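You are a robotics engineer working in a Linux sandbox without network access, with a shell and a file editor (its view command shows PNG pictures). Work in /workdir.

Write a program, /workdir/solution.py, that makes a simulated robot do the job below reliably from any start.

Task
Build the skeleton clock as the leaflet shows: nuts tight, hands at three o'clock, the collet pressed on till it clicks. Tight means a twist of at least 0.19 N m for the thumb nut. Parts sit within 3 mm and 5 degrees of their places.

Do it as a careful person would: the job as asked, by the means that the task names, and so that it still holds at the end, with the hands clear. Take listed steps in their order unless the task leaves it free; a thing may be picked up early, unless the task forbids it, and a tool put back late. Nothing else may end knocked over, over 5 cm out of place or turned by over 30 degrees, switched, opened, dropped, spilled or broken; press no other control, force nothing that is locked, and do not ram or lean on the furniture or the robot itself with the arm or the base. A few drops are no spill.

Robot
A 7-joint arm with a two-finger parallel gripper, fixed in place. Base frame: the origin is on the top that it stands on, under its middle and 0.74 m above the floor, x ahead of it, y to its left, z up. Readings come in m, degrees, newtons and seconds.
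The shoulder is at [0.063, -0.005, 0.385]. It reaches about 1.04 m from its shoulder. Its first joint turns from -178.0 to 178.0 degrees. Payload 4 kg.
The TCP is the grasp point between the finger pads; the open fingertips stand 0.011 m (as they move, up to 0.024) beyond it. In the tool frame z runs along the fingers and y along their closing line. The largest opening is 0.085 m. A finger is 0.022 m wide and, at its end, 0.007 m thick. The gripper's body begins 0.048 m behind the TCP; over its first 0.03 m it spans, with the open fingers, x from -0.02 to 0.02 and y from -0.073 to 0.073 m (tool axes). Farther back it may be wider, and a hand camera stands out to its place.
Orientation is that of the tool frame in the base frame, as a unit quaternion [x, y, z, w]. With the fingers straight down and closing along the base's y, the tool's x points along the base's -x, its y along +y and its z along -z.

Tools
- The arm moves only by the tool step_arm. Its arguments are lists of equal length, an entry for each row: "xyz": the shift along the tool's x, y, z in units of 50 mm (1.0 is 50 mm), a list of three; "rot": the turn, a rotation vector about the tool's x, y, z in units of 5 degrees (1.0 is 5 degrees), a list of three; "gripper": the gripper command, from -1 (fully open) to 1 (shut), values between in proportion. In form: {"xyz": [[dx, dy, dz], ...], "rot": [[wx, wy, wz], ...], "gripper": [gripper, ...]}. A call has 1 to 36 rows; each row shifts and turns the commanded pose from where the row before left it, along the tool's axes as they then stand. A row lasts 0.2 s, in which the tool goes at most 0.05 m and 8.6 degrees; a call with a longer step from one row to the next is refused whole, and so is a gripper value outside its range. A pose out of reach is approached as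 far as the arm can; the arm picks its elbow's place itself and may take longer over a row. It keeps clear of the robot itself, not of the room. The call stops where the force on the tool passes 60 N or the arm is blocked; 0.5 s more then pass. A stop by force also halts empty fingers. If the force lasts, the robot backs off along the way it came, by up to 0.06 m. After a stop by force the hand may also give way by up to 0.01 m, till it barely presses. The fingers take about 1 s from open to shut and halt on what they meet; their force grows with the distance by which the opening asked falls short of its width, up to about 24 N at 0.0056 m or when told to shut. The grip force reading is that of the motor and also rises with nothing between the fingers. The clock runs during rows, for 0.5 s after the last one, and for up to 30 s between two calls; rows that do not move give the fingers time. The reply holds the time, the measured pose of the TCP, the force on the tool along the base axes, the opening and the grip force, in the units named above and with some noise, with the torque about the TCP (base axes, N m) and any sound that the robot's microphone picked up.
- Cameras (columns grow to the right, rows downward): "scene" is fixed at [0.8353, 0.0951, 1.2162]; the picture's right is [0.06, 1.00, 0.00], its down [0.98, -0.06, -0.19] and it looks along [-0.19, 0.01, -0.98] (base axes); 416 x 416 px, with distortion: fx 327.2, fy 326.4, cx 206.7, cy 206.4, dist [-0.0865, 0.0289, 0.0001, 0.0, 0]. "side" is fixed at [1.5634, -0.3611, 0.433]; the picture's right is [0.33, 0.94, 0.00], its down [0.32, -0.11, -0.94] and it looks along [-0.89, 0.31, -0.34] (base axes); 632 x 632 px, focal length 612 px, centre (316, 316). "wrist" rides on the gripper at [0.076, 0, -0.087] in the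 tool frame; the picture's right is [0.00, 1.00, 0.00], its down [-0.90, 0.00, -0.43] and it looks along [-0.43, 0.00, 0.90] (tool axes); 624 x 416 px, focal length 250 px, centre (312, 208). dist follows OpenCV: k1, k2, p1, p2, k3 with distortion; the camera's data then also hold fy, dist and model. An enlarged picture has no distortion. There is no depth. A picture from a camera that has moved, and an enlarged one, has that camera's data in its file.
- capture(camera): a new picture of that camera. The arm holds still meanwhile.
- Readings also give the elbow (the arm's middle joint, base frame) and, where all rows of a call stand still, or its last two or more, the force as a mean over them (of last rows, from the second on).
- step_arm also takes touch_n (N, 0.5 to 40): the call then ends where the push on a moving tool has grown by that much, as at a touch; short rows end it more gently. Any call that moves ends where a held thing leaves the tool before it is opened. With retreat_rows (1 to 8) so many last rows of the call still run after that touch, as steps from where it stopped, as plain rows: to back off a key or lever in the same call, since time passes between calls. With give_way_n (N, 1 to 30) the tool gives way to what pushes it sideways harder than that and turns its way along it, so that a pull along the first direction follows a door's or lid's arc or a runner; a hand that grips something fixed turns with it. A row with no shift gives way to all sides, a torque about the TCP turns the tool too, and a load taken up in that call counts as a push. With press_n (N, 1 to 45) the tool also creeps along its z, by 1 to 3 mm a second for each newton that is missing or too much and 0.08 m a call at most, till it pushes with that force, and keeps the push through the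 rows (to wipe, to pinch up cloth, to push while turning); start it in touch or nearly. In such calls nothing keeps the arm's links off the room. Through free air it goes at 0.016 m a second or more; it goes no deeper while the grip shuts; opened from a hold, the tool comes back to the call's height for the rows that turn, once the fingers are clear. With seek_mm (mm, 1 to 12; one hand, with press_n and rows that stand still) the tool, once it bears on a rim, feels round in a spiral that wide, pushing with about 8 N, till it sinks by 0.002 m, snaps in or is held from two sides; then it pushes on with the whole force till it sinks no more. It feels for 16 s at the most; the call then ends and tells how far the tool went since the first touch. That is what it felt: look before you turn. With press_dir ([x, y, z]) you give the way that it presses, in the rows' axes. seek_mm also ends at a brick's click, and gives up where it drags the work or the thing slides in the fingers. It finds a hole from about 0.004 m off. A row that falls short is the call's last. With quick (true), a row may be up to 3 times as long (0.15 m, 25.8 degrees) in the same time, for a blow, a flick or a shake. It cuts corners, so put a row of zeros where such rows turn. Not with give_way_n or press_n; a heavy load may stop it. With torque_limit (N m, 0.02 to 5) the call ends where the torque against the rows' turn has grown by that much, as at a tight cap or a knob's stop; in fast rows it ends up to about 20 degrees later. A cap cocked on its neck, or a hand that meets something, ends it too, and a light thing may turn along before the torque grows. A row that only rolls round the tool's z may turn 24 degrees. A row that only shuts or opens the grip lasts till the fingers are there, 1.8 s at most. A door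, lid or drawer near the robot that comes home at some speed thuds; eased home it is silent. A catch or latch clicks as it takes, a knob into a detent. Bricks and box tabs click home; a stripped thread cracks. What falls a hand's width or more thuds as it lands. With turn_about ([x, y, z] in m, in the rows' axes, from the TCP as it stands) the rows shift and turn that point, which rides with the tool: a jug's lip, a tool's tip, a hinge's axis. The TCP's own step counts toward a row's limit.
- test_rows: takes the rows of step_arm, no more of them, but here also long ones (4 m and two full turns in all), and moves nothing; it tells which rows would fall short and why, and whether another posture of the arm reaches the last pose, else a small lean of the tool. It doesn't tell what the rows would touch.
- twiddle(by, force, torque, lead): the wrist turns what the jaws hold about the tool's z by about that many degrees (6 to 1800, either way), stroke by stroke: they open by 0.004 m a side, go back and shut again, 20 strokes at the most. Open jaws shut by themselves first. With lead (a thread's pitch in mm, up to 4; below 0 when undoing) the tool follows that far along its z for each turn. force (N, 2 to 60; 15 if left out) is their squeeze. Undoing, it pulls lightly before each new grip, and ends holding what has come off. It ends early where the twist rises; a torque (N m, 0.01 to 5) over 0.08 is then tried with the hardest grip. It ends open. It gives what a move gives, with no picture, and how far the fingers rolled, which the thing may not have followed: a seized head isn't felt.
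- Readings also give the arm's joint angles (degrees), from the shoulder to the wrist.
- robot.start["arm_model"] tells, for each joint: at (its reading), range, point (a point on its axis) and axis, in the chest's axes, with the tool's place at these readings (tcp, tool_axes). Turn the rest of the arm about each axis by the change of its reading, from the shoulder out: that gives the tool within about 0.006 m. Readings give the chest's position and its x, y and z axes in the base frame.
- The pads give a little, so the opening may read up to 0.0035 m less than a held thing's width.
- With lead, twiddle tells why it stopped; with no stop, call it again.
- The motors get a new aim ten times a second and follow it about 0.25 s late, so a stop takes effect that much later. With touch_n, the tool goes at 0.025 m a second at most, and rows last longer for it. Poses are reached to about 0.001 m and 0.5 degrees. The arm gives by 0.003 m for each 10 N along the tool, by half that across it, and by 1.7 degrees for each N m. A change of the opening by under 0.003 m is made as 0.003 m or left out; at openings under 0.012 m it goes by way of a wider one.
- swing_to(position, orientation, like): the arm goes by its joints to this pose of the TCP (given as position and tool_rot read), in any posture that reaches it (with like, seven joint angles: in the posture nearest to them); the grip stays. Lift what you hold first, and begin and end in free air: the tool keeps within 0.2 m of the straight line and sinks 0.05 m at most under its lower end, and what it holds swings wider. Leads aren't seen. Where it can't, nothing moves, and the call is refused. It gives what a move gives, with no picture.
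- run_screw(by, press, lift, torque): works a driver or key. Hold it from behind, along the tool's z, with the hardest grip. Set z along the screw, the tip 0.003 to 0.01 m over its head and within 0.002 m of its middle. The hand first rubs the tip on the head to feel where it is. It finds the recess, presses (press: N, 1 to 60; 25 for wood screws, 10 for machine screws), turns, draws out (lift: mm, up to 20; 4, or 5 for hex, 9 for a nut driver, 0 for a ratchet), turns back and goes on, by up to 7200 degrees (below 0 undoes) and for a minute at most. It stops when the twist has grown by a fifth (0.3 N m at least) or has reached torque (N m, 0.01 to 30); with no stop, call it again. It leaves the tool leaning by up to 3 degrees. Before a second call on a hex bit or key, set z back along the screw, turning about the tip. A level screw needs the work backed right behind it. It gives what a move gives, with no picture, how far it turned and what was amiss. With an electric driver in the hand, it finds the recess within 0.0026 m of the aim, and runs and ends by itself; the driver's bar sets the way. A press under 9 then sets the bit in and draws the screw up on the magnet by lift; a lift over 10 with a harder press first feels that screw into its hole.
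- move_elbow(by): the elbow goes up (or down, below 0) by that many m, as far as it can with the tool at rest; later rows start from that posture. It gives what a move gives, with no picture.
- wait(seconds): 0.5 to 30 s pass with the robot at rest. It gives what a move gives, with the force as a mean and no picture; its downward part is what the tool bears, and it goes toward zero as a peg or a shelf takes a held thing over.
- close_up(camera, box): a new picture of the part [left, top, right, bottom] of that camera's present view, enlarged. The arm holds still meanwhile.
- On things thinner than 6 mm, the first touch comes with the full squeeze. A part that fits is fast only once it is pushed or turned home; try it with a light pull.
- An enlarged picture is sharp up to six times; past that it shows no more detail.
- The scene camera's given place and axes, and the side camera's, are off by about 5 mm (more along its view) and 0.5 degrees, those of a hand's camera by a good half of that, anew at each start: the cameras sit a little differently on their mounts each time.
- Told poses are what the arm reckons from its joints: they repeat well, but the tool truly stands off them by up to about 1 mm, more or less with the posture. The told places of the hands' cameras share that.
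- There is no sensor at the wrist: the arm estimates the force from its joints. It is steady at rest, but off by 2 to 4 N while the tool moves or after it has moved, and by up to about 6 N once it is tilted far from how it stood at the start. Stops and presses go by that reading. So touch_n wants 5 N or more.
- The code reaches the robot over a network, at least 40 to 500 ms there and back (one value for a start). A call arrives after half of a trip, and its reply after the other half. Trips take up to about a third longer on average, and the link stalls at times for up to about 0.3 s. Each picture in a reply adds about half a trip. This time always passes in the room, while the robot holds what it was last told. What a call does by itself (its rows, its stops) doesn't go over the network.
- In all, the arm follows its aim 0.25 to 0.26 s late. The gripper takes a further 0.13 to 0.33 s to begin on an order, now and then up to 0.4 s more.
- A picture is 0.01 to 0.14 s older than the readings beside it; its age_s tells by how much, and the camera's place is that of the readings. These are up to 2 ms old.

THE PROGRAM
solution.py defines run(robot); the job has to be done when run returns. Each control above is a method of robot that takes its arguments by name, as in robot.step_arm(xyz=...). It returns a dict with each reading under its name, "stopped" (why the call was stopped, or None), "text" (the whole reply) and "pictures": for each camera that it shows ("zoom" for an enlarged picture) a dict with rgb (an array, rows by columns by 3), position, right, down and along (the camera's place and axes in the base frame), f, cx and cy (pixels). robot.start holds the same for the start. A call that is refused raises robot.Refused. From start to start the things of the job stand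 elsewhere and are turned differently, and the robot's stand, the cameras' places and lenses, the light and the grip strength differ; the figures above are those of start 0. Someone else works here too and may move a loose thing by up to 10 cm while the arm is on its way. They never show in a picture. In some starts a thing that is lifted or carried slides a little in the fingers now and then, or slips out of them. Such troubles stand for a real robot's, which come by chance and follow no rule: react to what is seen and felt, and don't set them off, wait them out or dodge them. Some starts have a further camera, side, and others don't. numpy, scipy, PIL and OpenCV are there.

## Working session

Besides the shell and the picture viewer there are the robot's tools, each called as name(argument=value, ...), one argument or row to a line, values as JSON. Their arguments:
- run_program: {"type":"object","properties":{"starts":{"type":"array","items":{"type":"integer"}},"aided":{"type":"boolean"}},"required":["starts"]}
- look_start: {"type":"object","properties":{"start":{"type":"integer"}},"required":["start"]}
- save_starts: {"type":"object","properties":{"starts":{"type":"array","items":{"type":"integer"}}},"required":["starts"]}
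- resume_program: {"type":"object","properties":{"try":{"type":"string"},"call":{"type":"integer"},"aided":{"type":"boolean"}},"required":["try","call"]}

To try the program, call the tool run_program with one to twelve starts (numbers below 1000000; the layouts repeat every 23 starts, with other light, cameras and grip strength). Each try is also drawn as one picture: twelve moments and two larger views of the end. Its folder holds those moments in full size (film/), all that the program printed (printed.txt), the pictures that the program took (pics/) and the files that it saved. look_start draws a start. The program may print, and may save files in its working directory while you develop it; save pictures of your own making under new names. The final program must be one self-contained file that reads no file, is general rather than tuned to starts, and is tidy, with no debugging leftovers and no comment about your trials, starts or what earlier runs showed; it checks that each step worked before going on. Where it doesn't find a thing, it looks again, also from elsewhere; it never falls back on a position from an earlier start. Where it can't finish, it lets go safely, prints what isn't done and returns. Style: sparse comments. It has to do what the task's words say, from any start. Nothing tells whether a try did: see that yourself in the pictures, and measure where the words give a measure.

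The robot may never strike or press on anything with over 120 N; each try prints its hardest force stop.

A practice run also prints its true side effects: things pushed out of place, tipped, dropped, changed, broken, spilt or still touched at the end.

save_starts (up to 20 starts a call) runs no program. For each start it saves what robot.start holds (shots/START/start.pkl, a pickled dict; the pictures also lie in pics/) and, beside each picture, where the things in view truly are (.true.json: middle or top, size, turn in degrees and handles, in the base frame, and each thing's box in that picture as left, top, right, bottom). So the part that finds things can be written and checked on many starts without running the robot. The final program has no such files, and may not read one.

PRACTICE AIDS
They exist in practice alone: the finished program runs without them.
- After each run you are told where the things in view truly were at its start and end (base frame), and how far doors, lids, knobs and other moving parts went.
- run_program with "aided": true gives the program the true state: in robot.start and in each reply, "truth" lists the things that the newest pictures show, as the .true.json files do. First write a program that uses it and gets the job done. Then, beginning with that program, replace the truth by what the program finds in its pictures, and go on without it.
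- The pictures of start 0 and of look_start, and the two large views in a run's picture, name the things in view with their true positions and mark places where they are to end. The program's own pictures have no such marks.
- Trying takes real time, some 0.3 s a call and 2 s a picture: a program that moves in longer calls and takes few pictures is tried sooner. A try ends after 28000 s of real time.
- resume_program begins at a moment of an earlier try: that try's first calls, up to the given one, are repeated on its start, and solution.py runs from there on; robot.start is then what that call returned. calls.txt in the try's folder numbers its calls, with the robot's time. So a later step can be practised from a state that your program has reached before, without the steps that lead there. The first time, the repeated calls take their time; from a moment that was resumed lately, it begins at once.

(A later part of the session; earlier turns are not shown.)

```bash
cd /workdir; cat src/b_vision.py
```

```text
# ---------------------------------------------------------------- seeing

class Picture:
    """A picture with its camera; blockers are the (shape, pose) pairs known to stand in view."""

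    def __init__(self, rgb, f, centre, T, blockers=()):
        self.rgb, self.f, self.centre, self.T, self.blockers = rgb, f, np.array(centre, float), T, list(blockers)
        self.sizes, self.tints, self.claimed = {}, {}, np.zeros(rgb.shape[:2], bool)

    @classmethod
    def taken(cls, shot):
        u, _, v = np.linalg.svd(np.array([shot['right'], shot['down'], shot['along']]).T)
        T = frame(u @ v, 1000 * np.array(shot['position']))
        return cls(shot['rgb'], shot['f'], (shot['cx'] - 0.5, shot['cy'] - 0.5), T)

    def project(self, points):
        q = (np.asarray(points) - self.T[:3, 3]) @ self.T[:3, :3]
        return q[..., :2] / np.maximum(q[..., 2:], 1) * self.f + self.centre

    def depth(self, points):
        return (np.asarray(points) - self.T[:3, 3]) @ self.T[:3, 2]

    def meet(self, uv, point, normal=UP):
        """Where a pixel's ray meets the plane through point."""
        ray = self.T[:3, :3] @ (*(uv - self.centre) / self.f, 1)
        return self.T[:3, 3] + ray * ((point - self.T[:3, 3]) @ normal) / (ray @ normal)

    def shows(self, uv, rim=3):
        return ((uv >= rim) & (uv < np.array(self.rgb.shape[1::-1]) - rim - 1)).all(-1)

    def scaled(self, point, grain):
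        """The picture shrunk so that a pixel is about grain wide at point."""
        k = min(0, round(3 * np.log2(max(self.depth(point), 30) / self.f / grain)))
        if k not in self.sizes:
            scale = 2 ** (k / 3)
            rgb = cv2.resize(self.rgb, None, fx=scale, fy=scale, interpolation=cv2.INTER_AREA)
            self.sizes[k] = Picture(rgb, self.f * scale, (self.centre + 0.5) * scale - 0.5, self.T)
            self.sizes[k].blank(self.claimed)
        self.sizes[k].T, self.sizes[k].blockers = self.T, self.blockers
        return self.sizes[k]

    def blank(self, mask):
        if mask.any():
            self.claimed |= cv2.resize(np.uint8(mask), self.rgb.shape[1::-1], interpolation=cv2.INTER_NEAREST) > 0
            for view in self.sizes.values():
                view.blank(self.claimed)

    def claim(self, shape, T):
        """Takes the pixels of a thing that is found out of later searches."""
        view = self.scaled(carry(T, shape.middle), shape.pitch * 0.7)
        self.blank(cv2.dilate(view.stencil(carry(T, shape.cloud[:, :3])), np.ones((5, 5), np.uint8)))

    @cached_property
    def tone(self):
        """Colours with the shadows lifted and the hues weighed up."""
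        tone = cv2.GaussianBlur(16 * np.sqrt(self.rgb + np.float32(10)), (0, 0), 0.8)
        return (1.22 * tone - 0.64 * tone.mean(2, keepdims=True)).astype(np.float32)

    @cached_property
    def field(self):
        """The doubled direction of the edge at each pixel, of length 1 where it is plain."""
        gx, gy = cv2.Sobel(self.tone, -1, 1, 0, scale=1 / 8), cv2.Sobel(self.tone, -1, 0, 1, scale=1 / 8)
        xx, yy, xy = (gx * gx).sum(2), (gy * gy).sum(2), (gx * gy).sum(2)
        return cv2.GaussianBlur(np.dstack([xx - yy, 2 * xy]) / (xx + yy + 9)[..., None], (0, 0), 0.9)

    def tinted(self, tint):
        if tint not in self.tints:
            level = np.log(self.rgb + np.float32(8)) @ np.float32(tint)
            usual = np.median(level[::4, ::4][~self.claimed[::4, ::4]] if not self.claimed[::4, ::4].all() else level)
            hued = tint in (BRASS, BLUE)
            self.tints[tint] = np.clip((level - np.clip(usual, -0.2, 0.2) - 0.2) / 0.45, 0, 1) if hued else level - usual
        return self.tints[tint]

    def outline(self, shape, T):
        """The shape's visible edge points, with their pixels and their normals in the picture."""
        eye = self.T[:3, 3]
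        points, tangents = shape.outline(carry(inv(T), eye), self.depth(T[:3, 3]) / self.f)
        points = carry(T, points)
        uv = self.project(points)
        step = self.project(points + 0.1 * tangents @ T[:3, :3].T) - uv
        length = norm(step, axis=1)
        keep = self.shows(uv) & (length * self.depth(points) > 0.025 * self.f)
        for other, where in self.blockers:
            if other is not shape or not np.allclose(where, T, atol=8):
                keep[keep] = ~other.hides(carry(inv(where), points[keep]), carry(inv(where), eye))
        return points[keep], uv[keep], step[keep, ::-1] * (-1, 1) / length[keep, None]

    def nearest_edges(self, uv, normals, spread):
        """For each point, the distance along its normal to the likeliest edge, and a weight."""
        reach = np.arange(-int(3 * spread) - 3, int(3 * spread) + 4)
        line = uv[:, None] + reach[:, None] * normals[:, None]
        aside = normals[:, None, ::-1] * (1, -1)
        profile = sum(cv2.remap(self.tone, np.float32(line + k * aside), None, cv2.INTER_LINEAR,
                                borderMode=cv2.BORDER_REPLICATE) for k in (-1.5, 0, 1.5)) / 3
        slope = norm(profile[:, 2:] - profile[:, :-2], axis=2) / 2
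        a, b, c = slope[:, :-2], slope[:, 1:-1], slope[:, 2:]
        peak = (b >= a) & (b > c)
        offset = reach[2:-2] + peak * 0.5 * (a - c) / np.minimum(a - 2 * b + c, -1e-6)
        weight = peak * b * b / (b * b + 4) * np.exp(-0.5 * (offset / spread) ** 2)
        best = np.arange(len(uv)), weight.argmax(1)
        return offset[best], weight[best]

    def stencil(self, points, corner=(0, 0), size=None):
        """The pixels that these skin points cover, in a window of the picture."""
        mask = np.zeros(size or self.rgb.shape[:2], np.uint8)
        u, v = np.round(self.project(points) - corner).astype(int).T
        inside = (u >= 0) & (v >= 0) & (u < mask.shape[1]) & (v < mask.shape[0])
        mask[v[inside], u[inside]] = 1
        return cv2.morphologyEx(mask, cv2.MORPH_CLOSE, np.ones((3, 3), np.uint8))


def window(image, corner, size):
    (u, v), (h, w) = corner, size
    part = np.zeros((h, w, *image.shape[2:]), image.dtype)
    seen = image[max(v, 0):max(v + h, 0), max(u, 0):max(u + w, 0)]
    part[max(-v, 0):max(-v, 0) + seen.shape[0], max(-u, 0):max(-u, 0) + seen.shape[1]] = seen
    return part


def likeness(view, shape, T, slide):
    """How well the picture shows the shape at T, for each shift of up to slide pixels."""
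    points, uv, normals = view.outline(shape, T)
    if len(points) < 12:
        return np.zeros((2 * slide + 1, 2 * slide + 1))
    corner = np.floor(uv.min(0)).astype(int) - 5
    size = tuple(np.ceil(uv.max(0) - corner).astype(int)[::-1] + 6)
    area = corner - slide, np.add(size, 2 * slide)
    pattern = np.zeros((*size, 2), np.float32)
    u, v = np.round(uv - corner).astype(int).T
    pattern[v, u] = np.c_[normals[:, 0] ** 2 - normals[:, 1] ** 2, 2 * normals.prod(1)]
    pattern /= max(pattern.any(2).sum(), 25)
    free = ~window(view.claimed, *area)
    edges = cv2.matchTemplate(window(view.field, *area) * free[..., None], pattern, cv2.TM_CCORR)
    if shape.tint is None:
        return 1.3 * edges
    inside = view.stencil(carry(T, shape.painted), corner, size)
    halo = cv2.dilate(inside, np.ones((11, 11), np.uint8)) - cv2.dilate(inside, np.ones((3, 3), np.uint8))
    pattern = np.float32(inside / max(inside.sum(), 1) - halo / max(halo.sum(), 1))
    contrast = cv2.matchTemplate(window(view.tinted(shape.tint), *area) * free, pattern, cv2.TM_CCORR)
    return 0.9 * edges + 0.5 * np.clip(contrast, -1, 1)


def search(picture, shape, poses, reach, normal=UP, coarse=1.0):
    """Slides each pose up to reach across the plane with that normal; gives (score, pose), best first."""
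    found = []
    for T in poses:
        middle = carry(T, shape.middle)
        view = picture.scaled(middle, shape.grain * coarse)
        slide = int(reach * view.f / max(view.depth(middle), 30)) + 1
        scores = likeness(view, shape, T, slide)
        v, u = np.unravel_index(scores.argmax(), scores.shape)
        moved = view.meet(view.project(middle) + (u - slide, v - slide), middle, normal)
        found.append((float(scores[v, u]), at(*moved - middle) @ T))
    return sorted(found, key=lambda pair: -pair[0])


def rate(pictures, shape, T):
    views = [picture.scaled(carry(T, shape.middle), shape.grain * 0.5) for picture in pictures]
    return float(np.mean([likeness(view, shape, T, 0).max() for view in views]))


def freedom(shifts, turns, T=np.eye(4)):
    """The motions that a fit may make, by their likely sizes along and about the axes of T."""
    return np.kron(np.eye(2), T[:3, :3]) * np.r_[shifts, np.radians(turns)]


FLAT = freedom((10, 10, 0.01), (0.001, 0.001, 8))
UPRIGHT = freedom((10, 10, 6), (0.05, 0.05, 8))
TIPPED = freedom((10, 10, 0.01), (15, 15, 15))
LOOSE = freedom((10, 10, 8), (15, 15, 15))


def fit(pictures, shape, T, free, first=None, last=0.25, mount=None):
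    """Draws the shape's edges onto those in the pictures, at pixel sizes from first down to last.
    With mount, the freedom of the camera on its mount, the pictures' cameras are corrected too."""
    first = first or shape.grain
    last = min(first, max(last, min(picture.depth(T[:3, 3]) / picture.f for picture in pictures)))
    basis = np.zeros((12, 12))
    basis[:6, :6], basis[6:, 6:] = free, 0 if mount is None else mount
    total = np.zeros(12)
    for pixel in np.geomspace(first, last, 1 + int(np.ceil(np.log2(first / last) - 0.2))):
        for spread in (2.0, 1.3, 1.0):
            middle = carry(T, shape.middle)
            H, b = np.eye(12), -total
            for picture in pictures:
                view = picture.scaled(middle, pixel)
                points, uv, normals = view.outline(shape, T)
                if len(points):
                    offset, weight = view.nearest_edges(uv, normals, spread)
                    R, eye = view.T[:3, :3], view.T[:3, 3]
                    g = np.c_[normals * view.f, -(normals * (uv - view.centre)).sum(1)] @ R.T / view.depth(points)[:, None]
                    J = np.c_[g, np.cross(points - middle, g), -g @ R, -np.cross(points - eye, g) @ R] @ basis
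                    weight = weight / (3 * spread ** 2)
                    H, b = H + J.T @ (J * weight[:, None]), b + J.T @ (weight * offset)
            x = np.linalg.solve(H, b)
            total, step = total + x, basis @ x
            T = at(*middle + step[:3]) @ rotor(np.degrees(step[3:6])) @ at(*-middle) @ T
            if mount is not None:
                for picture in pictures:
                    picture.T = picture.T @ at(*step[6:9]) @ rotor(np.degrees(step[9:]))
    return T


def spins(shape, step):
    return np.arange(0, shape.period, step) if shape.period else [0]


def standing(shape, spot, coarse=1.0):
    """Upright poses at every turn that looks different, with the middle over spot."""
    step = np.degrees(2.5 * shape.grain * coarse / shape.radius)
    return [at(*spot) @ rz(a) @ at(*-shape.middle * (1, 1, 0)) for a in spins(shape, step)]


def tumbled(shape, spot, coarse=1.0):
    """Poses in every attitude, resting at spot."""
    poses = []
    for tilt in range(15, 181, 15):
        for heading in np.linspace(0, 360, max(1, round(26 * np.sin(np.radians(tilt)))), endpoint=False):
            for spin in spins(shape, 24):
                T = rz(heading) @ ry(tilt) @ rz(spin) @ at(*-shape.middle)
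                poses.append(at(*spot - UP * carry(T, shape.cloud[::7, :3])[:, 2].min()) @ T)
    return poses


def stitched(tiles):
    """One picture from enlarged parts of a fixed camera's view."""
    corners = np.array([np.round(-tile.centre) for tile in tiles]).astype(int)
    size = corners.max(0) - corners.min(0) + tiles[0].rgb.shape[1::-1]
    whole = Picture(np.zeros((size[1], size[0], 3), np.uint8), tiles[0].f, -corners.min(0), tiles[0].T)
    for tile in tiles:
        k = tile.f / whole.f
        back = np.c_[k * np.eye(2), tile.centre - k * whole.centre]
        cv2.warpAffine(tile.rgb, back, tuple(size), whole.rgb, cv2.INTER_LINEAR | cv2.WARP_INVERSE_MAP,
                       cv2.BORDER_TRANSPARENT)
    return whole


def promising(picture, shape, spot, reach):
    """Whether there is anything of the shape's colour around spot that is not yet accounted for."""
    view = picture.scaled(spot, shape.grain)
    if view.depth(spot) < 30:
        return False
    half = int((reach + 3) * view.f / view.depth(spot)) + 1
    area = np.round(view.project(spot + shape.middle[2] * UP)).astype(int) - half, (2 * half, 2 * half)
    if shape.tint is None:
        marks = norm(window(view.field, *area), axis=2) > 0.4
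    else:
        marks = window(view.tinted(shape.tint), *area) > (0.8 if shape.tint in (BRASS, BLUE) else 0.3)
    return (marks & ~window(view.claimed, *area)).sum() > 30


def discover(picture, names, centre, radius, least, poses=standing, coarse=1.0):
    """Finds things of these kinds within radius of centre, the plainest first: (score, name, pose)."""
    def best_in(name, spot, reach):
        shape, spot = SHAPES[name], np.array(spot)
        if not promising(picture, shape, spot, reach):
            return 0, None
        rated = [(0, None)]
        for score, T in search(picture, shape, poses(shape, spot, coarse), reach + 2, coarse=coarse)[:2]:
            if score > 0.7 * least:
                T = fit([picture], shape, T, FLAT if poses is standing else TIPPED, shape.grain * coarse, shape.grain / 3)
                whole = picture.shows(picture.project(carry(T, shape.cloud[::9, :3]))).mean()
                rated.append((rate([picture], shape, T) * whole, T))
        return max(rated, key=lambda pair: pair[0])

    def evidence(cell):
        return (cells[cell][0] - least) * np.sqrt(SHAPES[cell[0]].radius)

    cells, grid = {}, at(centre[0], centre[1], 5) @ rz(bearing(picture.T[:2, 0]))
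    for name in set(names):
        reach = min(int(np.clip(35 * SHAPES[name].grain, 35, 160)), radius)
        count = (radius + reach - 1) // (2 * reach)
        for x, y in 2 * reach * (np.indices((2 * count + 1,) * 2).reshape(2, -1).T - count):
            cell = name, tuple(carry(grid, (x, y, 0))), reach
            if np.hypot(x, y) < radius + reach:
                cells[cell] = best_in(*cell)
    names, found = list(names), []
    while cells and evidence(max(cells, key=evidence)) > 0:
        name = max(cells, key=evidence)[0]
        score, T = cells[max(cells, key=evidence)]
        found.append((score, name, T))
        names.remove(name)
        picture.claim(SHAPES[name], T)
        for cell, (_, other) in list(cells.items()):
            if cell[0] not in names:
                del cells[cell]
            elif other is not None and norm(other[:2, 3] - T[:2, 3]) < SHAPES[name].radius + SHAPES[cell[0]].radius + 10:
                cells[cell] = best_in(*cell)
    return found


def keep_to_table(picture, slate):
    """Blanks all that lies well outside the surface that the slate rests on."""
    view = picture.scaled(slate[:3, 3], 5)
    colour = np.log(view.rgb + np.float32(8))
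    hue = colour - colour.mean(2, keepdims=True)
    uv = view.project(carry(slate, circle(60) * (100, 165, 0) + (0, 36, 0)))
    u, v = np.round(uv[view.shows(uv)]).astype(int).T
    alike = np.uint8(norm(hue - np.median(hue[v, u], axis=0), axis=2) < 0.09)
    alike = cv2.morphologyEx(alike, cv2.MORPH_OPEN, np.ones((5, 5), np.uint8))
    _, labels, stats, _ = cv2.connectedComponentsWithStats(cv2.dilate(alike, np.ones((9, 9), np.uint8)))
    top = np.zeros_like(alike)
    if len(stats) > 1:
        hull = cv2.convexHull(cv2.findNonZero(np.uint8(labels == 1 + stats[1:, cv2.CC_STAT_AREA].argmax())))
        picture.blank(cv2.fillConvexPoly(top, hull, 1) == 0)
```

```bash
cd /workdir; cat src/c_arm.py src/d_plan.py
```

```text
# ---------------------------------------------------------------- the arm

SHOULDER, UPPER_ARM, FOREARM, HAND = np.array([60.0, 0, 385]), 421.0, 314.0, 310.0
MOUNT = frame(np.array([[0, 1, 0], [-0.9028, 0, -0.43], [-0.43, 0, 0.9028]]).T, (76.2, 0, -86.5))
OPEN, PAD = 85.0, 11.0


class Setback(Exception):
    """A step did not work out; the job takes it up again."""


def tool_at(point, heading, tilt):
    """The camera's side faces heading, and the fingers lean that way by tilt."""
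    return at(*point) @ rz(heading) @ rx(180) @ ry(tilt)


def polar(T):
    """A tool pose as bearing, radius, height, heading from the bearing, and tilt."""
    out = T[:2, 3] - SHOULDER[:2]
    tilt = np.degrees(np.arctan2(T[2, 0], -T[2, 2]))
    return np.array([bearing(out), norm(out), T[2, 3], wrap(bearing(T[:2, 1]) + 90 - bearing(out)), tilt])


def from_polar(azimuth, radius, height, heading, tilt):
    return tool_at(carry(at(*SHOULDER[:2]) @ rz(azimuth), (radius, 0, height)), azimuth + heading, tilt)


def reachable(T):
    wrist = T[:3, 3] - HAND * T[:3, 2] - SHOULDER
    span = norm(wrist)
    if not 268 < span < UPPER_ARM + FOREARM - 12 or abs(polar(T)[3]) > 155:
        return False
    droop = np.arccos((FOREARM ** 2 + span ** 2 - UPPER_ARM ** 2) / (2 * FOREARM * span))
    slope = np.arcsin(wrist[2] / span) - droop
    forearm = np.r_[np.cos(slope) * wrist[:2] / norm(wrist[:2]), np.sin(slope)]
    return forearm @ T[:3, 2] > np.cos(np.radians(108))


def fingertip(width):
    """How far the fingertips stand beyond the TCP."""
    return 11 + np.sqrt(57.15 ** 2 - (width / 2 - 5.35) ** 2) - 43.4


def hand_boxes(narrow, wide):
    """The room that the hand takes at openings from narrow to wide: corners in (x, |y|, z)."""
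    a, b, tip = narrow / 2, wide / 2, fingertip(narrow)
    return np.array([
        [(-PAD, a, tip - 38), (PAD, b + 8, tip)],
        [(-PAD, a, tip - 38), (PAD, b + 14, tip - 11)],
        [(-20, a, tip - 60), (20, b + 32, tip - 37)],
        [(-20, a, -63), (20, 73, tip - 56)],
        [(-38, 0, -140), (38, 73, -63)],
        [(30, 0, -120), (100, 30, -72)],
        [(-50, 0, -360), (50, 50, -140)]])


@lru_cache(maxsize=None)
def finger_shape(width):
    s = Shape(1.0, None)
    for (x0, y0, z0), (x1, y1, z1) in hand_boxes(width, width)[:5]:
        for a, b in ((y0, y1), (-y1, -y0)):
            s.block(np.array([(x0, a), (x1, a), (x1, b), (x0, b)]), z0, z1)
    return s


def gaps(boxes, points):
    """The distance of each point, given in the tool's frame, from the nearest box."""
    q = np.c_[points[:, 0], np.abs(points[:, 1]), points[:, 2]][:, None]
    return norm(np.maximum(np.maximum(boxes[:, 0] - q, q - boxes[:, 1]), 0), axis=2).min(1)


def lowest(boxes, T):
    up = T[2, :3]
    return T[2, 3] + (np.minimum(boxes[:, 0] * up, boxes[:, 1] * up)[:, ::2].sum(1) - abs(up[1]) * boxes[:, 1, 1]).min()


class Arm:
    """The robot, in the frame that its hand camera measures in."""

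    def __init__(self, robot):
        self.robot, self.skews, self.seating, self.opening = robot, [], np.eye(4), OPEN
        self.note(robot.start)

    def note(self, reply):
        self.reply = reply
        skew = np.median(self.skews[-7:], axis=0) if self.skews else 0
        self.T = frame(Rotation.from_quat(reply['tool_rot']).as_matrix(), 1000 * np.array(reply['position']) + skew)
        self.width, self.force = 1000 * reply['grip_width'], np.array(reply['ft_force'])
        return reply

    def rows(self, poses, step=45.0, turn=8.0, rest=0):
        shifts, turns, T = [], [], self.T
        for goal in poses:
            shift, spin = goal[:3, 3] - T[:3, 3], rotvec(inv(T) @ goal)
            n = int(max(norm(shift) / step, norm(spin) / turn)) + 1
            for _ in range(n):
                shifts.append((shift @ T[:3, :3] / n / 50).tolist())
                turns.append((spin / n / 5).tolist())
                T = at(*shift / n) @ T @ rotor(spin / n)
        return shifts + [[0.0] * 3] * rest, turns + [[0.0] * 3] * rest

    def run_rows(self, shifts, turns, **guard):
        for i in range(0, len(shifts), 36):
            grip = [1 - 2 * self.opening / OPEN] * len(shifts[i:i + 36])
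            self.note(self.robot.step_arm(xyz=shifts[i:i + 36], rot=turns[i:i + 36], gripper=grip, **guard))
            if self.reply['stopped']:
                break
        return self.reply['stopped']

    def move(self, *poses, step=45.0, rest=0, **guard):
        """Goes through the poses in straight lines; gives the reason if it was stopped."""
        return self.run_rows(*self.rows(poses, step, rest=rest), **guard)

    def shift(self, x=0.0, y=0.0, z=0.0, **how):
        return self.move(at(x, y, z) @ self.T, **how)

    def miss(self, goal):
        return norm(goal[:3, 3] - self.T[:3, 3]), norm(rotvec(inv(self.T) @ goal))

    def settle(self, goal, within=0.35):
        for _ in range(4):
            distance, angle = self.miss(goal)
            if distance < within and angle < 0.35:
                break
            self.move(goal, step=15, rest=2)

    def can_follow(self, poses):
        shifts, turns = self.rows(poses, step=400, turn=60)
        try:
            return not self.robot.test_rows(xyz=shifts, rot=turns, gripper=[-1.0] * len(shifts))['would fall short']
        except self.robot.Refused:
            return True

    def grip(self, opening):
        self.opening = opening
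        self.run_rows([[0.0] * 3], [[0.0] * 3])

    def look(self, point=None, half=None):
        """A picture from the hand, enlarged to show about half mm around point."""
        box = np.array([0, 0, 624, 416])
        if point is not None:
            view = Picture(np.zeros((1, 1, 3)), 250, (312, 208), self.T @ MOUNT)
            size = np.clip(half * view.f / max(view.depth(point), 30), 42, 208) * np.array([1.5, 1])
            middle = np.clip(view.project(point), size, box[2:] - size)
            box = np.round(np.r_[middle - size, middle + size])
        picture = Picture.taken(self.robot.close_up(camera='wrist', box=[int(v) for v in box])['pictures']['zoom'])
        self.T = picture.T @ inv(MOUNT)
        self.skews.append(self.T[:3, 3] - 1000 * np.array(self.reply['position']))
        picture.T = picture.T @ self.seating
        picture.blockers = [(finger_shape(round(self.width)), self.T)]
        return picture

    def overview(self):
        tiles = []
        for u, v in 136 * np.indices((3, 3)).reshape(2, -1).T:
            reply = self.robot.close_up(camera='scene', box=[int(u), int(v), int(u) + 144, int(v) + 144])
            tiles.append(Picture.taken(reply['pictures']['zoom']))
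        return stitched(tiles)


# ---------------------------------------------------------------- planning

PLAY = 7.0
DEPTHS = [(11, 14), (11, 10), (11, 7), (11, 4.5), (8, 6), (8, 4.5), (11, 3), (6, 4.5), (8, 3), (5, 3), (4, 2)]


class Hold:
    """A place to pinch: its middle, its width, how far the fingers may pass it, and the
    direction of a bar (none for a round piece)."""

    def __init__(self, point, width, depth, along=None):
        self.point, self.width, self.depth, self.along = np.array(point, float), width, depth, along


HUB = Hold((0, 0, 40), 12, 10)
HOLDS = {
    'pillar': [Hold((0, 0, 36), 15.8, 14)], 'nut': [Hold((0, 0, 7), 24.8, 4.5)], 'collet': [Hold((0, 0, 6), 14, 4.5)],
    'barrel': [HUB], 'copper gear': [HUB], 'brass gear': [HUB], 'escape gear': [HUB], 'anchor': [HUB],
    'bell': [Hold((0, 0, 24.5), 14, 3)], 'hour hand': [Hold((0, 0, 6.3), 14, 4.5)],
    'minute hand': [Hold((0, 0, 6.3), 14, 4.5)], 'plate': [Hold((0, -22, 2), 12, 4.5, 90)],
    'ring': [Hold((0, -22.7, 8.5), 6, 4.5, 90), Hold((23, 0, 8.5), 6, 4.5, 0), Hold((-23, 0, 8.5), 6, 4.5, 0)],
}
MOST_TILT = {'nut': 1, 'collet': 1, 'plate': 21, 'ring': 21, 'hour hand': 36, 'minute hand': 36}


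@lru_cache(maxsize=None)
def bulk(name):
    shape = SHAPES[name]
    _, first = np.unique(np.floor(shape.cloud[:, :3] / (1.6 * shape.pitch)), axis=0, return_index=True)
    return shape.cloud[first, :3]


def stand_points():
    plate = np.mgrid[-60:136:7, -126:260:7, 85:101:15].reshape(3, -1).T
    column = np.concatenate([circle(30) * 55 + (60, 0, z) for z in range(0, 440, 15)])
    return np.r_[plate, column]


class Thing:
    def __init__(self, name, T):
        self.name, self.shape, self.T, self.fitted, self.doubt = name, SHAPES[name], T, False, 5.0

    @property
    def middle(self):
        return carry(self.T, self.shape.middle)

    @property
    def points(self):
        return carry(self.T, bulk(self.name))


class Room:
    """What the hand has to keep clear of."""
    STAND = stand_points()

    def __init__(self, things, bumps=()):
        self.parts = [(self.STAND, 6.0)] + [(np.array([bump]), 2.0) for bump in bumps]
        self.parts += [(t.points, t.doubt + 15 * (t.name == 'leaflet')) for t in things]
        self.balls = np.array([(*p.mean(0), norm(p - p.mean(0), axis=1).max() + margin) for p, margin in self.parts])

    def crowding(self, T, boxes, least=0.7, easy=8.0):
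        """A cost for nearness to things, infinite where the hand comes nearer than least."""
        back, cost = inv(T), 0.0
        low, high = boxes[:, 0].min(0), boxes[:, 1].max(0)
        low[1] = -high[1]
        for i in np.nonzero(gaps(boxes, carry(back, self.balls[:, :3])) < self.balls[:, 3] + easy)[0]:
            points, margin = carry(back, self.parts[i][0]), self.parts[i][1]
            points = points[((points > low - easy - margin) & (points < high + easy + margin)).all(1)]
            gap = gaps(boxes, points).min(initial=1e3) - margin
            if gap < least:
                return np.inf
            cost += max(0, easy - gap) ** 2 / easy
        return cost

    def route(self, start, goal, boxes):
        """Poses from start to goal: up, across at the lowest height that is clear, and down."""
        a, b = polar(start), polar(goal)
        change = np.abs(b - a) * (np.radians(max(a[1], b[1])), 1, 0, 5, 5)
        n = int(max(norm(change[:2]), norm(change[3:])) / 38) + 1
        for height in max(a[2], b[2]) + np.array([0, 20, 45, 75, 110, 150, 200, 260]):
            across = [from_polar(*np.r_[c[:2], height, c[3:]]) for c in np.linspace(a, b, n + 1)]
            if all(lowest(boxes, T) > 15 and self.crowding(T, boxes, 10, 10) < np.inf for T in across[1:]):
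                if self.crowding(across[0], boxes, 4, 4) < np.inf:
                    break
        return across + [goal]


class Grasp:
    """A tool pose at a thing, with the thing's pose in the tool and where it is to go."""

    def __init__(self, tool, hold, thing):
        self.tool, self.hold, self.held = tool, hold, inv(tool) @ thing.T
        self.boxes = hand_boxes(hold.width + 2.2, hold.width + PLAY + 1)
        self.cost = self.goal = self.aside = None


def awkwardness(T):
    _, _, _, heading, tilt = polar(T)
    return (heading / 50) ** 2 + (1 + abs(heading) / 90) * abs(tilt) / 8


def pinch(thing, hold, heading, tilt):
    """The deepest grasp from that direction that is clear of the thing's other pieces and its support."""
    own, floor = bulk(thing.name), thing.points[:, 2].min()
    for across, depth in DEPTHS:
        if depth <= hold.depth and (across == PAD or tilt):
            offset = at((PAD - across) * np.sign(tilt), 0, depth - fingertip(hold.width))
            grasp = Grasp(tool_at(carry(thing.T, hold.point), heading, tilt) @ offset, hold, thing)
            if not reachable(grasp.tool):
                break
            if lowest(grasp.boxes, grasp.tool) > floor + 1.4 and gaps(grasp.boxes, carry(grasp.held, own)).min() > 0.6:
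                grasp.cost = 0.5 * (PAD - across) + 6 * (1 - depth / hold.depth)
                return grasp


def grasps(thing, room, tilt):
    for rank, hold in enumerate(HOLDS[thing.name]):
        if hold.along is not None:
            headings = yaw(thing.T) + hold.along + np.array([0, 180])
        elif 7 < lean(thing.T) < 173:
            headings = bearing(thing.T[:2, 2]) + np.array([0, 180])
        else:
            headings = bearing(thing.T[:2, 3] - SHOULDER[:2]) + np.arange(-150, 151, 15)
        for heading in headings:
            grasp = pinch(thing, hold, heading, tilt)
            if grasp and reachable(at(z=50) @ grasp.tool):
                grasp.cost += 2 * rank + awkwardness(grasp.tool) + room.crowding(grasp.tool, grasp.boxes)
                if grasp.cost < np.inf:
                    yield grasp


def best_goal(grasp, goals, room, most_tilt):
    """The cost and the pose of the handiest of these goals for the held thing."""
    best = np.inf, None
    for goal in goals:
        T = goal @ inv(grasp.held)
        if abs(polar(T)[4]) < most_tilt and awkwardness(T) < best[0] and reachable(T) and reachable(at(z=70) @ T):
            floor = carry(goal, grasp.hold.point)[2] - 30
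            if lowest(grasp.boxes, T) > max(floor, 1.2):
                best = min(best, (awkwardness(T) + room.crowding(T, grasp.boxes), goal), key=lambda pair: pair[0])
    return best


def plan(thing, goals, room, most_tilt, now):
    """Grasps that take the thing to one of the goals, the handiest first."""
    found = []
    for tilt in sorted(range(-45, 61, 5), key=abs):
        if found and abs(tilt) / 4 > min(grasp.cost for grasp in found):
            break
        options = list(grasps(thing, room, tilt))
        for grasp in options:
            grasp.cost += abs(polar(grasp.tool)[3] - polar(now)[3]) / 60
        for grasp in sorted(options, key=lambda g: g.cost)[:None if thing.shape.period == 360 else 3]:
            cost, grasp.goal = best_goal(grasp, goals, room, most_tilt)
            grasp.cost += cost
            if cost < np.inf:
                found.append(grasp)
    return sorted(found, key=lambda grasp: grasp.cost)


def alike_turns(shape, T):
    return [T @ rz(a) for a in range(0, 360, shape.period or 15)]
```

```bash
cd /workdir; cat src/e_job.py src/z_run.py; cat dev/tail.py dev/build.sh dev/lib.py dev/see.py
```

```text
# ---------------------------------------------------------------- the job

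SMALL = ['barrel', 'copper gear', 'brass gear', 'escape gear', 'anchor', 'bell', 'hour hand', 'minute hand',
         'collet'] + 4 * ['pillar', 'nut']
STEPS = [('pillar', at(*spot, SLATE_TOP), 79) for spot in STUDS] + [
    ('barrel', at(*BARREL, SLATE_TOP), 77),
    ('copper gear', at(*CENTRE, SLATE_TOP), 108),
    ('brass gear', at(*THIRD, SLATE_TOP), 71),
    ('escape gear', at(*ESCAPE, SLATE_TOP), 71),
    ('anchor', at(*ANCHOR, SLATE_TOP), 71),
    ('plate', at(z=PLATE_TOP - 4), 108),
    ('bell', at(*POST, 34), 68),
    *[('nut', at(*spot, PLATE_TOP), 79) for spot in STUDS],
    ('ring', at(z=PLATE_TOP), 108),
    ('hour hand', at(z=78) @ rz(-90), 108),
    ('minute hand', at(z=88), 108),
    ('collet', at(z=98), 108),
]


def plain(name):
    """The score from which a thing of this kind counts as seen."""
    return 0.62 if SHAPES[name].tint else 0.36


class Job:
    def __init__(self, robot):
        self.arm, self.things, self.bumps, self.spots = Arm(robot), [], [], []
        self.slate = self.held = None

    def room(self, without=None):
        return Room([t for t in self.things if t is not without], self.bumps)

    def loose(self, name=None):
        return [t for t in self.things if t.name in HOLDS and not t.fitted and name in (None, t.name)]

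    def boxes(self):
        boxes = hand_boxes(0, max(self.arm.width, self.arm.opening))
        if self.held:
            thing, grasp = self.held
            points = carry(grasp.held, bulk(thing.name))
            points[:, 1] = np.abs(points[:, 1])
            boxes = np.r_[boxes, [[points.min(0) * (1, 0, 1), points.max(0)]]]
        return boxes

    def travel(self, goal):
        arm = self.arm
        if arm.reply['elbow'][2] < 0.42 or abs(arm.reply['joint angles'][2]) > 45:
            arm.note(arm.robot.move_elbow(by=0.2))
        route = self.room(self.held and self.held[0]).route(arm.T, goal, self.boxes())
        stopped = arm.move(*route, step=40, rest=3)
        if stopped or arm.miss(goal)[0] > 4 or arm.miss(goal)[1] > 3:
            raise Setback(f'the arm did not get there ({stopped})')

    def look(self, point=None, half=None):
        picture = self.arm.look(point, half)
        if self.held:
            self.held[0].T = self.arm.T @ self.held[1].held
        near = self.arm.T[:3, 3] if point is None else point
        picture.blockers += [(t.shape, t.T) for t in self.things
                             if t.name not in ('tray', 'leaflet') and norm(t.middle - near) < t.shape.radius + 90]
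        return picture

    def support(self, point):
        inside = [(np.abs(carry(inv(t.T), point)[:2]) < (137, 160)).all() for t in self.things if t.name == 'tray']
        return TRAY_TOP if any(inside) else 0.0

    # -- finding things

    def survey(self):
        arm = self.arm
        azimuth = np.clip(polar(arm.T)[0], -40, 40)
        arm.opening = 40
        arm.shift(z=max(0, 380 - arm.T[2, 3]))
        self.travel(from_polar(azimuth, 240, 450, 0, 0))
        picture = arm.overview()
        found = discover(picture, ['slate', 'leaflet'], (450, 0), 700, 0.7)
        slate = next(T for _, name, T in found if name == 'slate')
        bare = Picture(picture.rgb, picture.f, picture.centre, picture.T)
        for view in (picture, bare):
            keep_to_table(view, slate)
        found += discover(bare, ['tray', 'tray'], slate[:2, 3], 500, 0.6)
        found += discover(picture, ['plate', 'ring'], slate[:2, 3], 650, 0.7)
        found += discover(picture, SMALL, slate[:2, 3], 700, 0.42)
        self.things = [Thing(name, T) for _, name, T in found]
        self.slate = next(t for t in self.things if t.name == 'slate')
        for thing in self.things:
            thing.T = at(z=(0 if thing.name not in HOLDS else 21 if thing.name == 'plate' else self.support(thing.middle)) - thing.T[2, 3]) @ thing.T
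        return found

    def calibrate(self):
        """Measures the slate, and how the camera sits on the hand, from several sides."""
        slate, pictures, poses = self.slate, [], []
        guess, middle = slate.T, carry(slate.T, (0, 30, 40))
        for heading, tilt, height in ((-75, 0, 220), (0, 12, 200), (75, 0, 220), (0, -15, 260)):
            T = tool_at(middle, bearing(middle - SHOULDER) + heading, tilt) @ at(-35, 0, 40 - height)
            while self.room().crowding(T, self.boxes(), 15, 15) == np.inf:
                T = at(z=20) @ T
            self.travel(T)
            pictures.append(self.arm.look(middle, 150))
            turns = [slate.T @ rz(a) for a in (-2, 0, 2)]
            slate.T = fit(pictures[-1:], slate.shape, search(pictures[-1], slate.shape, turns, 35, coarse=0.3)[0][1], FLAT, 2.5)
        before = pictures[0].T
        slate.T = fit(pictures, slate.shape, slate.T, freedom((10, 10, 0.4), (0.05, 0.05, 5)), 3.0, mount=freedom((3,) * 3, (0.4,) * 3))
        self.arm.seating = inv(before) @ pictures[0].T
        slate.doubt = 0.0
        for thing in self.things:
            if thing is not slate:
                thing.T = at(*(slate.middle - carry(guess, slate.shape.middle)) * (1, 1, 0)) @ thing.T

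    def track_slate(self, pictures, first):
        slate = self.slate
        T = fit(pictures, slate.shape, slate.T, freedom((3, 3, 0.7), (0.03, 0.03, 1)), first)
        for thing in self.things:
            if thing.fitted:
                thing.T = T @ inv(slate.T) @ thing.T
        slate.T = T

    def refresh(self, picture, thing):
        """Brings the loose things around this one up to date."""
        for other in sorted(self.things, key=lambda t: -t.shape.radius):
            if other.fitted or other is self.slate or norm(other.middle - thing.middle) > other.shape.radius + 70:
                continue
            if other is thing or picture.shows(picture.project(other.middle)) or other.name == 'tray':
                shape = other.shape
                picture.blockers = picture.blockers[:1]
                poses = [other.T]
                if other is thing and lean(other.T) < 7:
                    poses = standing(shape, other.middle - shape.middle[2] * UP)
                coarse = min(1, 2.5 / shape.grain)
                T = search(picture, shape, poses, 22 if other is thing else 12, coarse=coarse)[0][1]
                T = fit([picture], shape, T, FLAT, shape.grain * coarse, 0.5)
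                if rate([picture], shape, T) > plain(other.name):
                    other.T, other.doubt = T, 1.0
                elif other is thing:
                    raise Setback(f'the {thing.name} is not where it was')

    def triangulate(self, thing, pictures):
        shape, rays = thing.shape, []
        for picture in pictures:
            T = search(picture, shape, [thing.T], 14, coarse=0.7)[0][1]
            ray = carry(T, shape.middle) - picture.T[:3, 3]
            rays.append((np.eye(3) - np.outer(ray, ray) / (ray @ ray), picture.T[:3, 3]))
        weak = 0.01 * np.eye(3)
        point = np.linalg.solve(sum(A for A, _ in rays) + weak, sum(A @ eye for A, eye in rays) + weak @ thing.middle)
        T = fit(pictures, shape, at(*point - thing.middle) @ thing.T, LOOSE, shape.grain * 0.7)
        if lean(T) < 4:
            T = fit(pictures, shape, levelled(T), UPRIGHT, 0.5)
        if min(rate([picture], shape, T) for picture in pictures) < plain(thing.name):
            raise Setback(f'the views of the {thing.name} disagree')
        thing.T, thing.doubt = T, 0.3

    # -- moving things

    def choose_grasp(self, thing, seat):
        room = self.room(thing)
        options = plan(thing, alike_turns(thing.shape, self.slate.T @ seat), room, MOST_TILT.get(thing.name, 51), self.arm.T)
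        if not options:
            raise Setback(f'no way to take the {thing.name}')
        return options[0]

    def over(self, thing, grasp, gap):
        """The grasp's pose, raised till the fingertips are that far above the thing."""
        return at(z=thing.points[:, 2].max() + gap - lowest(grasp.boxes[:1], grasp.tool)) @ grasp.tool

    def examine(self, thing, seat):
        arm = self.arm
        grasp = self.choose_grasp(thing, seat)
        arm.opening = 60
        room, above = self.room(), self.over(thing, grasp, 60)
        sides = [at(z=z) @ above @ at(-15, y, 0) for z in (0, 30, 70, 120) for y in (-85, 85)]
        sides = [T for T in sides if reachable(T) and room.crowding(T, self.boxes(), 10, 10) < np.inf] or [above]
        self.travel(min(sides[:2], key=lambda T: arm.miss(T)[0] + 5 * T[2, 3]))
        first = self.look(thing.middle, max(75, thing.shape.radius + 20))
        self.refresh(first, thing)
        grasp = self.choose_grasp(thing, seat)
        arm.opening = grasp.hold.width + 20
        self.travel(self.over(thing, grasp, 25))
        second = self.look(thing.middle, thing.shape.radius + 18)
        second.blockers = [b for b in second.blockers if b[1] is not thing.T]
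        self.triangulate(thing, [first, second])
        return self.choose_grasp(thing, seat)

    def take(self, thing, grasp):
        arm = self.arm
        arm.opening = max(grasp.hold.width + PLAY, 14)
        above = self.over(thing, grasp, 6)
        if arm.miss(above)[1] > 20:
            self.travel(self.over(thing, grasp, 25))
        arm.move(above, step=20, rest=2)
        arm.settle(above, 0.6)
        stopped = arm.move(grasp.tool, step=5, rest=1, touch_n=9)
        if stopped and arm.T[2, 3] > grasp.tool[2, 3] + 1.5:
            arm.shift(z=30)
            raise Setback(f'the fingers met something beside the {thing.name}')
        arm.settle(grasp.tool, 0.7)
        arm.grip(0)
        held = inv(arm.T) @ thing.T
        grasp.held = at(y=-carry(held, grasp.hold.point)[1]) @ held
        if not grasp.hold.width - 5 < arm.width < grasp.hold.width + 2:
            arm.grip(grasp.hold.width + PLAY + 3)
            arm.shift(z=40)
            raise Setback(f'the fingers missed the {thing.name}')
        self.held = thing, grasp
        arm.shift(z=22, step=8)

    def gauge(self, pictures):
        """Measures how the held thing sits between the fingers."""
        (thing, grasp), arm = self.held, self.arm
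        if arm.width < grasp.hold.width - 5:
            self.held = None
            raise Setback(f'the {thing.name} slipped out')
        T = fit(pictures, thing.shape, arm.T @ grasp.held, freedom((0.5, 0.5, 1.0), (0.7, 3, 1), arm.T), 0.8)
        thing.T, grasp.held = T, inv(arm.T) @ T

    def align(self, seat, top):
        """Brings the held thing over its pins."""
        (thing, grasp), arm = self.held, self.arm
        spin = rz(yaw(inv(self.slate.T @ seat) @ grasp.goal))

        def hover(height):
            return self.slate.T @ at(z=height - seat[2, 3]) @ seat @ spin @ inv(grasp.held)

        self.travel(hover(128))
        high = self.look()
        self.gauge([high])
        self.track_slate([high], 2.0)
        arm.move(hover(top + 5), step=15, rest=3)
        close, wide = self.look(thing.middle, thing.shape.radius + 12), self.look()
        self.gauge([close])
        self.track_slate([high, wide, close], 0.8)
        arm.settle(hover(top + 3))
        return hover(seat[2, 3])

    def release(self):
        (thing, grasp), arm = self.held, self.arm
        thing.T, self.held = arm.T @ grasp.held, None
        arm.grip(max(grasp.hold.width + PLAY, 14))
        arm.shift(z=max(thing.points[:, 2].max() + 25, 0) - lowest(grasp.boxes[:1], arm.T), step=12, rest=2)

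    def insert(self, seat, top):
        (thing, grasp), arm = self.held, self.arm
        goal = self.align(seat, top)
        if thing.name == 'nut':
            raise SystemExit
        arm.shift(z=goal[2, 3] - 1.5 - arm.T[2, 3], step=4, rest=1, touch_n=8)
        self.release()
        picture = self.look(thing.middle, thing.shape.radius + 20)
        picture.blockers = [b for b in picture.blockers if b[1] is not thing.T]
        T = fit([picture], thing.shape, thing.T, freedom((0.4, 0.4, 3), (0.5, 0.5, 5)), 0.8)
        thing.T, thing.fitted, thing.doubt = T, True, 0.3

    def install(self, name, seat, top):
        thing = min(self.loose(name), key=lambda t: norm(t.middle - self.slate.T[:3, 3]))
        grasp = self.examine(thing, seat)
        self.take(thing, grasp)
        self.insert(seat, top)


def run(robot):
    job = Job(robot)
    job.survey()
    job.calibrate()
    for step in STEPS:
        job.install(*step)


# ---- development hooks
import pickle as _pk, time as _tm, os as _os, json as _js, traceback as _tb
np.set_printoptions(precision=1, suppress=True, linewidth=200)
_OPT=_js.load(open('/workdir/dev/opt.json')); _LOG=[]; _N=[0]; _T=[0.0]; _F=open('trace.txt','w',buffering=1)
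def _say(*a): print(f'[{_N[0]} {_T[0]:.0f}s]',*a,file=_F)
class _Proxy:
    def __init__(s,r): s._r=r; s.start=r.start; s.Refused=r.Refused
    def __getattr__(s,k):
        f=getattr(s._r,k)
        def g(**kw):
            _N[0]+=1
            try: o=f(**kw)
            except Exception as e: _say('REFUSED',k,e); raise
            _T[0]=o.get('time_s',_T[0]); ex={a:b for a,b in kw.items() if a not in('xyz','rot','gripper','box')}
            if k!='close_up':
                skip=('time_s','position','tool_rot','ft_force','moment','grip_width','grip_force','joint angles','elbow','chest position','chest axes','text','pictures','stopped','truth','mean force',"joints allow a turn about the tool's z of")
                _say('   ',k,len(kw.get('xyz',())),ex or '',*((np.array(o['position'])*1000,'F',np.array(o['ft_force']),'w %.1f'%(o['grip_width']*1000),np.round(o['joint angles']).astype(int)) if 'position' in o else ()),o.get('stopped') or '',{a:b for a,b in o.items() if a not in skip} or '')
            elif _N[0]<16 and _N[0]>12: _say(list(o))
            return o
        return g
_taken=Picture.taken.__func__
def _tk(cls,shot): p=_taken(cls,shot); p.n=_N[0]; return p
Picture.taken=classmethod(_tk)
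_fit=fit
def fit(pictures,shape,T,free,*a,**k):
    R=_fit(pictures,shape,T,free,*a,**k); import sys as _s; who=_s._getframe(1).f_code.co_name
    if who!='best_in':
        name=[n for n,s in SHAPES.items() if s is shape][0]; sc=[rate([p],shape,R) for p in pictures]
        _say('fit',who,name,'#%d'%len(_LOG),R[:3,3],'yaw %.1f lean %.1f'%(yaw(R),lean(R)),'moved',R[:3,3]-T[:3,3],'%.1f'%norm(rotvec(inv(T)@R)),'score',' '.join('%.2f'%x for x in sc))
        _LOG.append(dict(who=who,name=name,T0=T,T=R,pics=[(getattr(p,'n',-1),p.T,p.f,p.centre,[([n for n,s in SHAPES.items() if s is b][:1] or round(b.blocks[0][1][0]*-2),W) for b,W in p.blockers]) for p in pictures]))
    return R
def _wrap(name,after=None,before=None):
    f=getattr(Job,name)
    def g(self,*a,**k):
        if before: before(self,*a)
        t0=_tm.process_time(); r=f(self,*a,**k)
        if after: after(self,r,_tm.process_time()-t0,*a)
        return r
    setattr(Job,name,g)
def _save(self,*a):
    r=self.arm.robot; self.arm.robot=None; rep=self.arm.reply; self.arm.reply={k:v for k,v in rep.items() if k!='pictures'}
    st=dict(self.__dict__); st['arm']=dict(self.arm.__dict__); st['things']=[{k:v for k,v in t.__dict__.items() if k!='shape'} for t in self.things]; st['slate']=self.things.index(self.slate); st['held']=None
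    _pk.dump(st,open(f'state_{_N[0]}.pkl','wb')); self.arm.robot=r; _pk.dump(_LOG,open('fits.pkl','wb')); _say('STEP',a[0],'cpu %.0f'%_tm.process_time())
_wrap('install',before=_save)
_wrap('survey',lambda s,r,t,*a:_say('survey %.0fs'%t,' '.join(f'{n}:{sc:.2f}' for sc,n,T in r or ())))
_wrap('calibrate',lambda s,r,t:_say('seating',s.arm.seating[:3,3],rotvec(s.arm.seating)*10))
_wrap('choose_grasp',lambda s,r,t,*a:_say('grasp %.1fs cost %.1f'%(t,r.cost),polar(r.tool),'->',polar(r.goal@inv(r.held)),'hold at',carry(r.held,r.hold.point)-(0,0,fingertip(r.hold.width)),'aside' if r.aside else ''))
_wrap('release',before=lambda s,*a:_say('release at',(inv(s.slate.T)@s.arm.T@s.held[1].held)[:3,3]))
_wrap('insert',lambda s,r,t,*a:_say('seated',*[(t.name,(inv(s.slate.T)@t.T)[:3,3],round(yaw(inv(s.slate.T)@t.T),1)) for t in s.things if t.fitted and norm((inv(s.slate.T)@t.T)[:3,3]-a[0][:3,3])<4]))
_lk=Arm.look
def _look(s,*a):
    p=_lk(s,*a); _say('    look f %.0f'%p.f,'skew',s.skews[-1]); return p
Arm.look=_look
_si=Setback.__init__
def _sb(self,*a): _say('SETBACK',*a); Exception.__init__(self,*a)
Setback.__init__=_sb
def _load(robot,path):
    st=_pk.load(open(path,'rb')); job=Job(robot); a=st.pop('arm'); a['robot']=robot; job.arm.__dict__.update(a); job.arm.note(robot.start)
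    ts=[]
    for d in st.pop('things'): t=Thing(d['name'],d['T']); t.__dict__.update(d); ts.append(t)
    job.__dict__.update(st); job.things=ts; job.slate=ts[st['slate']]; _N[0]=int(path.split('_')[-1][:-4]); return job
_run=run
def run(robot):
    robot=_Proxy(robot)
    try:
        if _OPT.get('script'): exec(open(_OPT['script']).read(),{**globals(),'robot':robot})
        elif _OPT.get('state'):
            job=_load(robot,_OPT['state'])
            for step in STEPS[sum(t.fitted for t in job.things):_OPT.get('until')]: job.install(*step)
        else: _run(robot)
    except BaseException: _say(_tb.format_exc()); print(_tb.format_exc()[-300:])
    _pk.dump(_LOG,open('fits.pkl','wb')); _say('END cpu %.0f'%_tm.process_time())
#!/bin/sh
# build.sh '{"state":...}'  -> development build;  build.sh final -> plain build
cd /workdir; cat src/[a-z]_*.py > solution.py
if [ "$1" != final ]; then cat dev/tail.py >> solution.py; echo "${1:-{\}}" > dev/opt.json; fi
python3 -c "import ast;ast.parse(open('solution.py').read())"; wc -l solution.py
import glob as _g, pickle, sys, time, json
for _f in sorted(_g.glob('/workdir/src/[a-y]_*.py')): exec(compile(open(_f).read(),_f,'exec'))
sys.path[:0]=['/workdir/dev','/workdir/tmp']
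from mont import mont
from truth import truth
np.set_printoptions(precision=2, suppress=True, linewidth=170)
KIND={'slate clock back':'slate','clock pillar':'pillar','spring barrel':'barrel','large copper gear':'copper gear','small brass gear':'brass gear','steel escape gear':'escape gear','pallet anchor':'anchor','pierced clock plate':'plate','clock bell':'bell','thumb nut':'nut','chapter ring':'ring','hour hand':'hour hand','minute hand':'minute hand'}
OFF={'slate':(0,38),'plate':(0,5),'anchor':(0,-8),'hour hand':(0,15.5),'minute hand':(0,26.5)}
def true_poses(s):
    out=[]
    for t in truth(s):
        k=KIND.get(t['name'],t['name']); o=OFF.get(k,(0,0))
        out.append((k,at(t['centre'][0]*1000,t['centre'][1]*1000,t['foot_top_z'][0]*1000)@rz(t['yaw'])@at(-o[0],-o[1]),t['tilt']))
    return out
def draw(pic,items,zoom=1,around=None,half=None,gamma=0.7):
    rgb=pic.rgb; c=np.zeros(2)
    if around is not None:
        h=int(half*pic.f/pic.depth(around)); c=np.round(pic.project(around)).astype(int)-h; rgb=window(rgb,c,(2*h,2*h)); zoom=zoom/(2*h)
    im=cv2.resize(rgb,None,fx=zoom,fy=zoom,interpolation=cv2.INTER_CUBIC); im=(255*(im/255.)**gamma).astype(np.uint8)
    for sh,T in items:
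        X,uv,n=pic.outline(sh,T)
        for p,q in zip((uv-c+.5)*zoom-.5,n):
            t=np.array([q[1],-q[0]])*1.0; cv2.line(im,tuple(((p-t)*16).astype(int)),tuple(((p+t)*16).astype(int)),(255,0,255),1,cv2.LINE_AA,4)
    return im
def oldlog(run):
    L=pickle.load(open(f'/workdir/runs/{run}/log.pkl','rb')); return L,[Picture.taken(l['pic']) for l in L]
def picfile(run,n):
    f=_g.glob(f'/workdir/runs/{run}*/pics/{n:03d}_zoom.png')[0]; return f
def shot(run,n):
    f=picfile(run,n); j=json.load(open(f[:-3]+'json')); j['rgb']=np.ascontiguousarray(cv2.imread(f)[:,:,::-1]); return Picture.taken(j)
def mosaics(run):
    ns=sorted(int(f.split('/')[-1].split('_')[0]) for f in _g.glob(f'/workdir/runs/{run}*/pics/*_zoom.json'))
    ns=[n for n in ns if cv2.imread(picfile(run,n)).shape[1]==416] if len(ns)<40 else [n for n in ns[:12] if cv2.imread(picfile(run,n)).shape[1]==416]
    return stitched([shot(run,n) for n in ns[:9]])
def fits(run): return pickle.load(open(_g.glob(f'/workdir/runs/{run}*/fits.pkl')[0],'rb'))
def fitpics(run,e,src=None):
    out=[]
    for n,T,f,c,bl in e['pics']:
        try: p=shot(run,n)
        except IndexError: p=shot(src,n)
        p.T=T; p.blockers=[(SHAPES[b[0]] if isinstance(b,list) else finger_shape(abs(b)),W) for b,W in bl]; out.append(p)
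    return out
# see.py RUN fitindex[:pic][w] ...   overlays of logged fits (w = whole picture);  pN = plain picture N
exec(open('/workdir/dev/lib.py').read())
run=sys.argv[1]; ims=[]; labs=[]; L=None
for a in sys.argv[2:]:
    if a[0]=='p': ims.append(draw(shot(run,int(a[1:])),[],0.8)); labs.append(a); continue
    L=L or fits(run); whole=a.endswith('w'); a=a.rstrip('w'); i,_,k=a.partition(':'); e=L[int(i)]; sh=SHAPES[e['name']]; ps=fitpics(run,e)
    for p in ([ps[int(k)]] if k else ps):
        ims.append(draw(p,[(sh,e['T'])],0.8) if whole else draw(p,[(sh,e['T'])],333,carry(e['T'],sh.middle),sh.radius*1.25+3)); labs.append(f"{i} {e['who']} {e['name']}")
mont(ims,min(len(ims),1500//max(i.shape[1] for i in ims)),'/workdir/tmp/m.png',1,labs)
```

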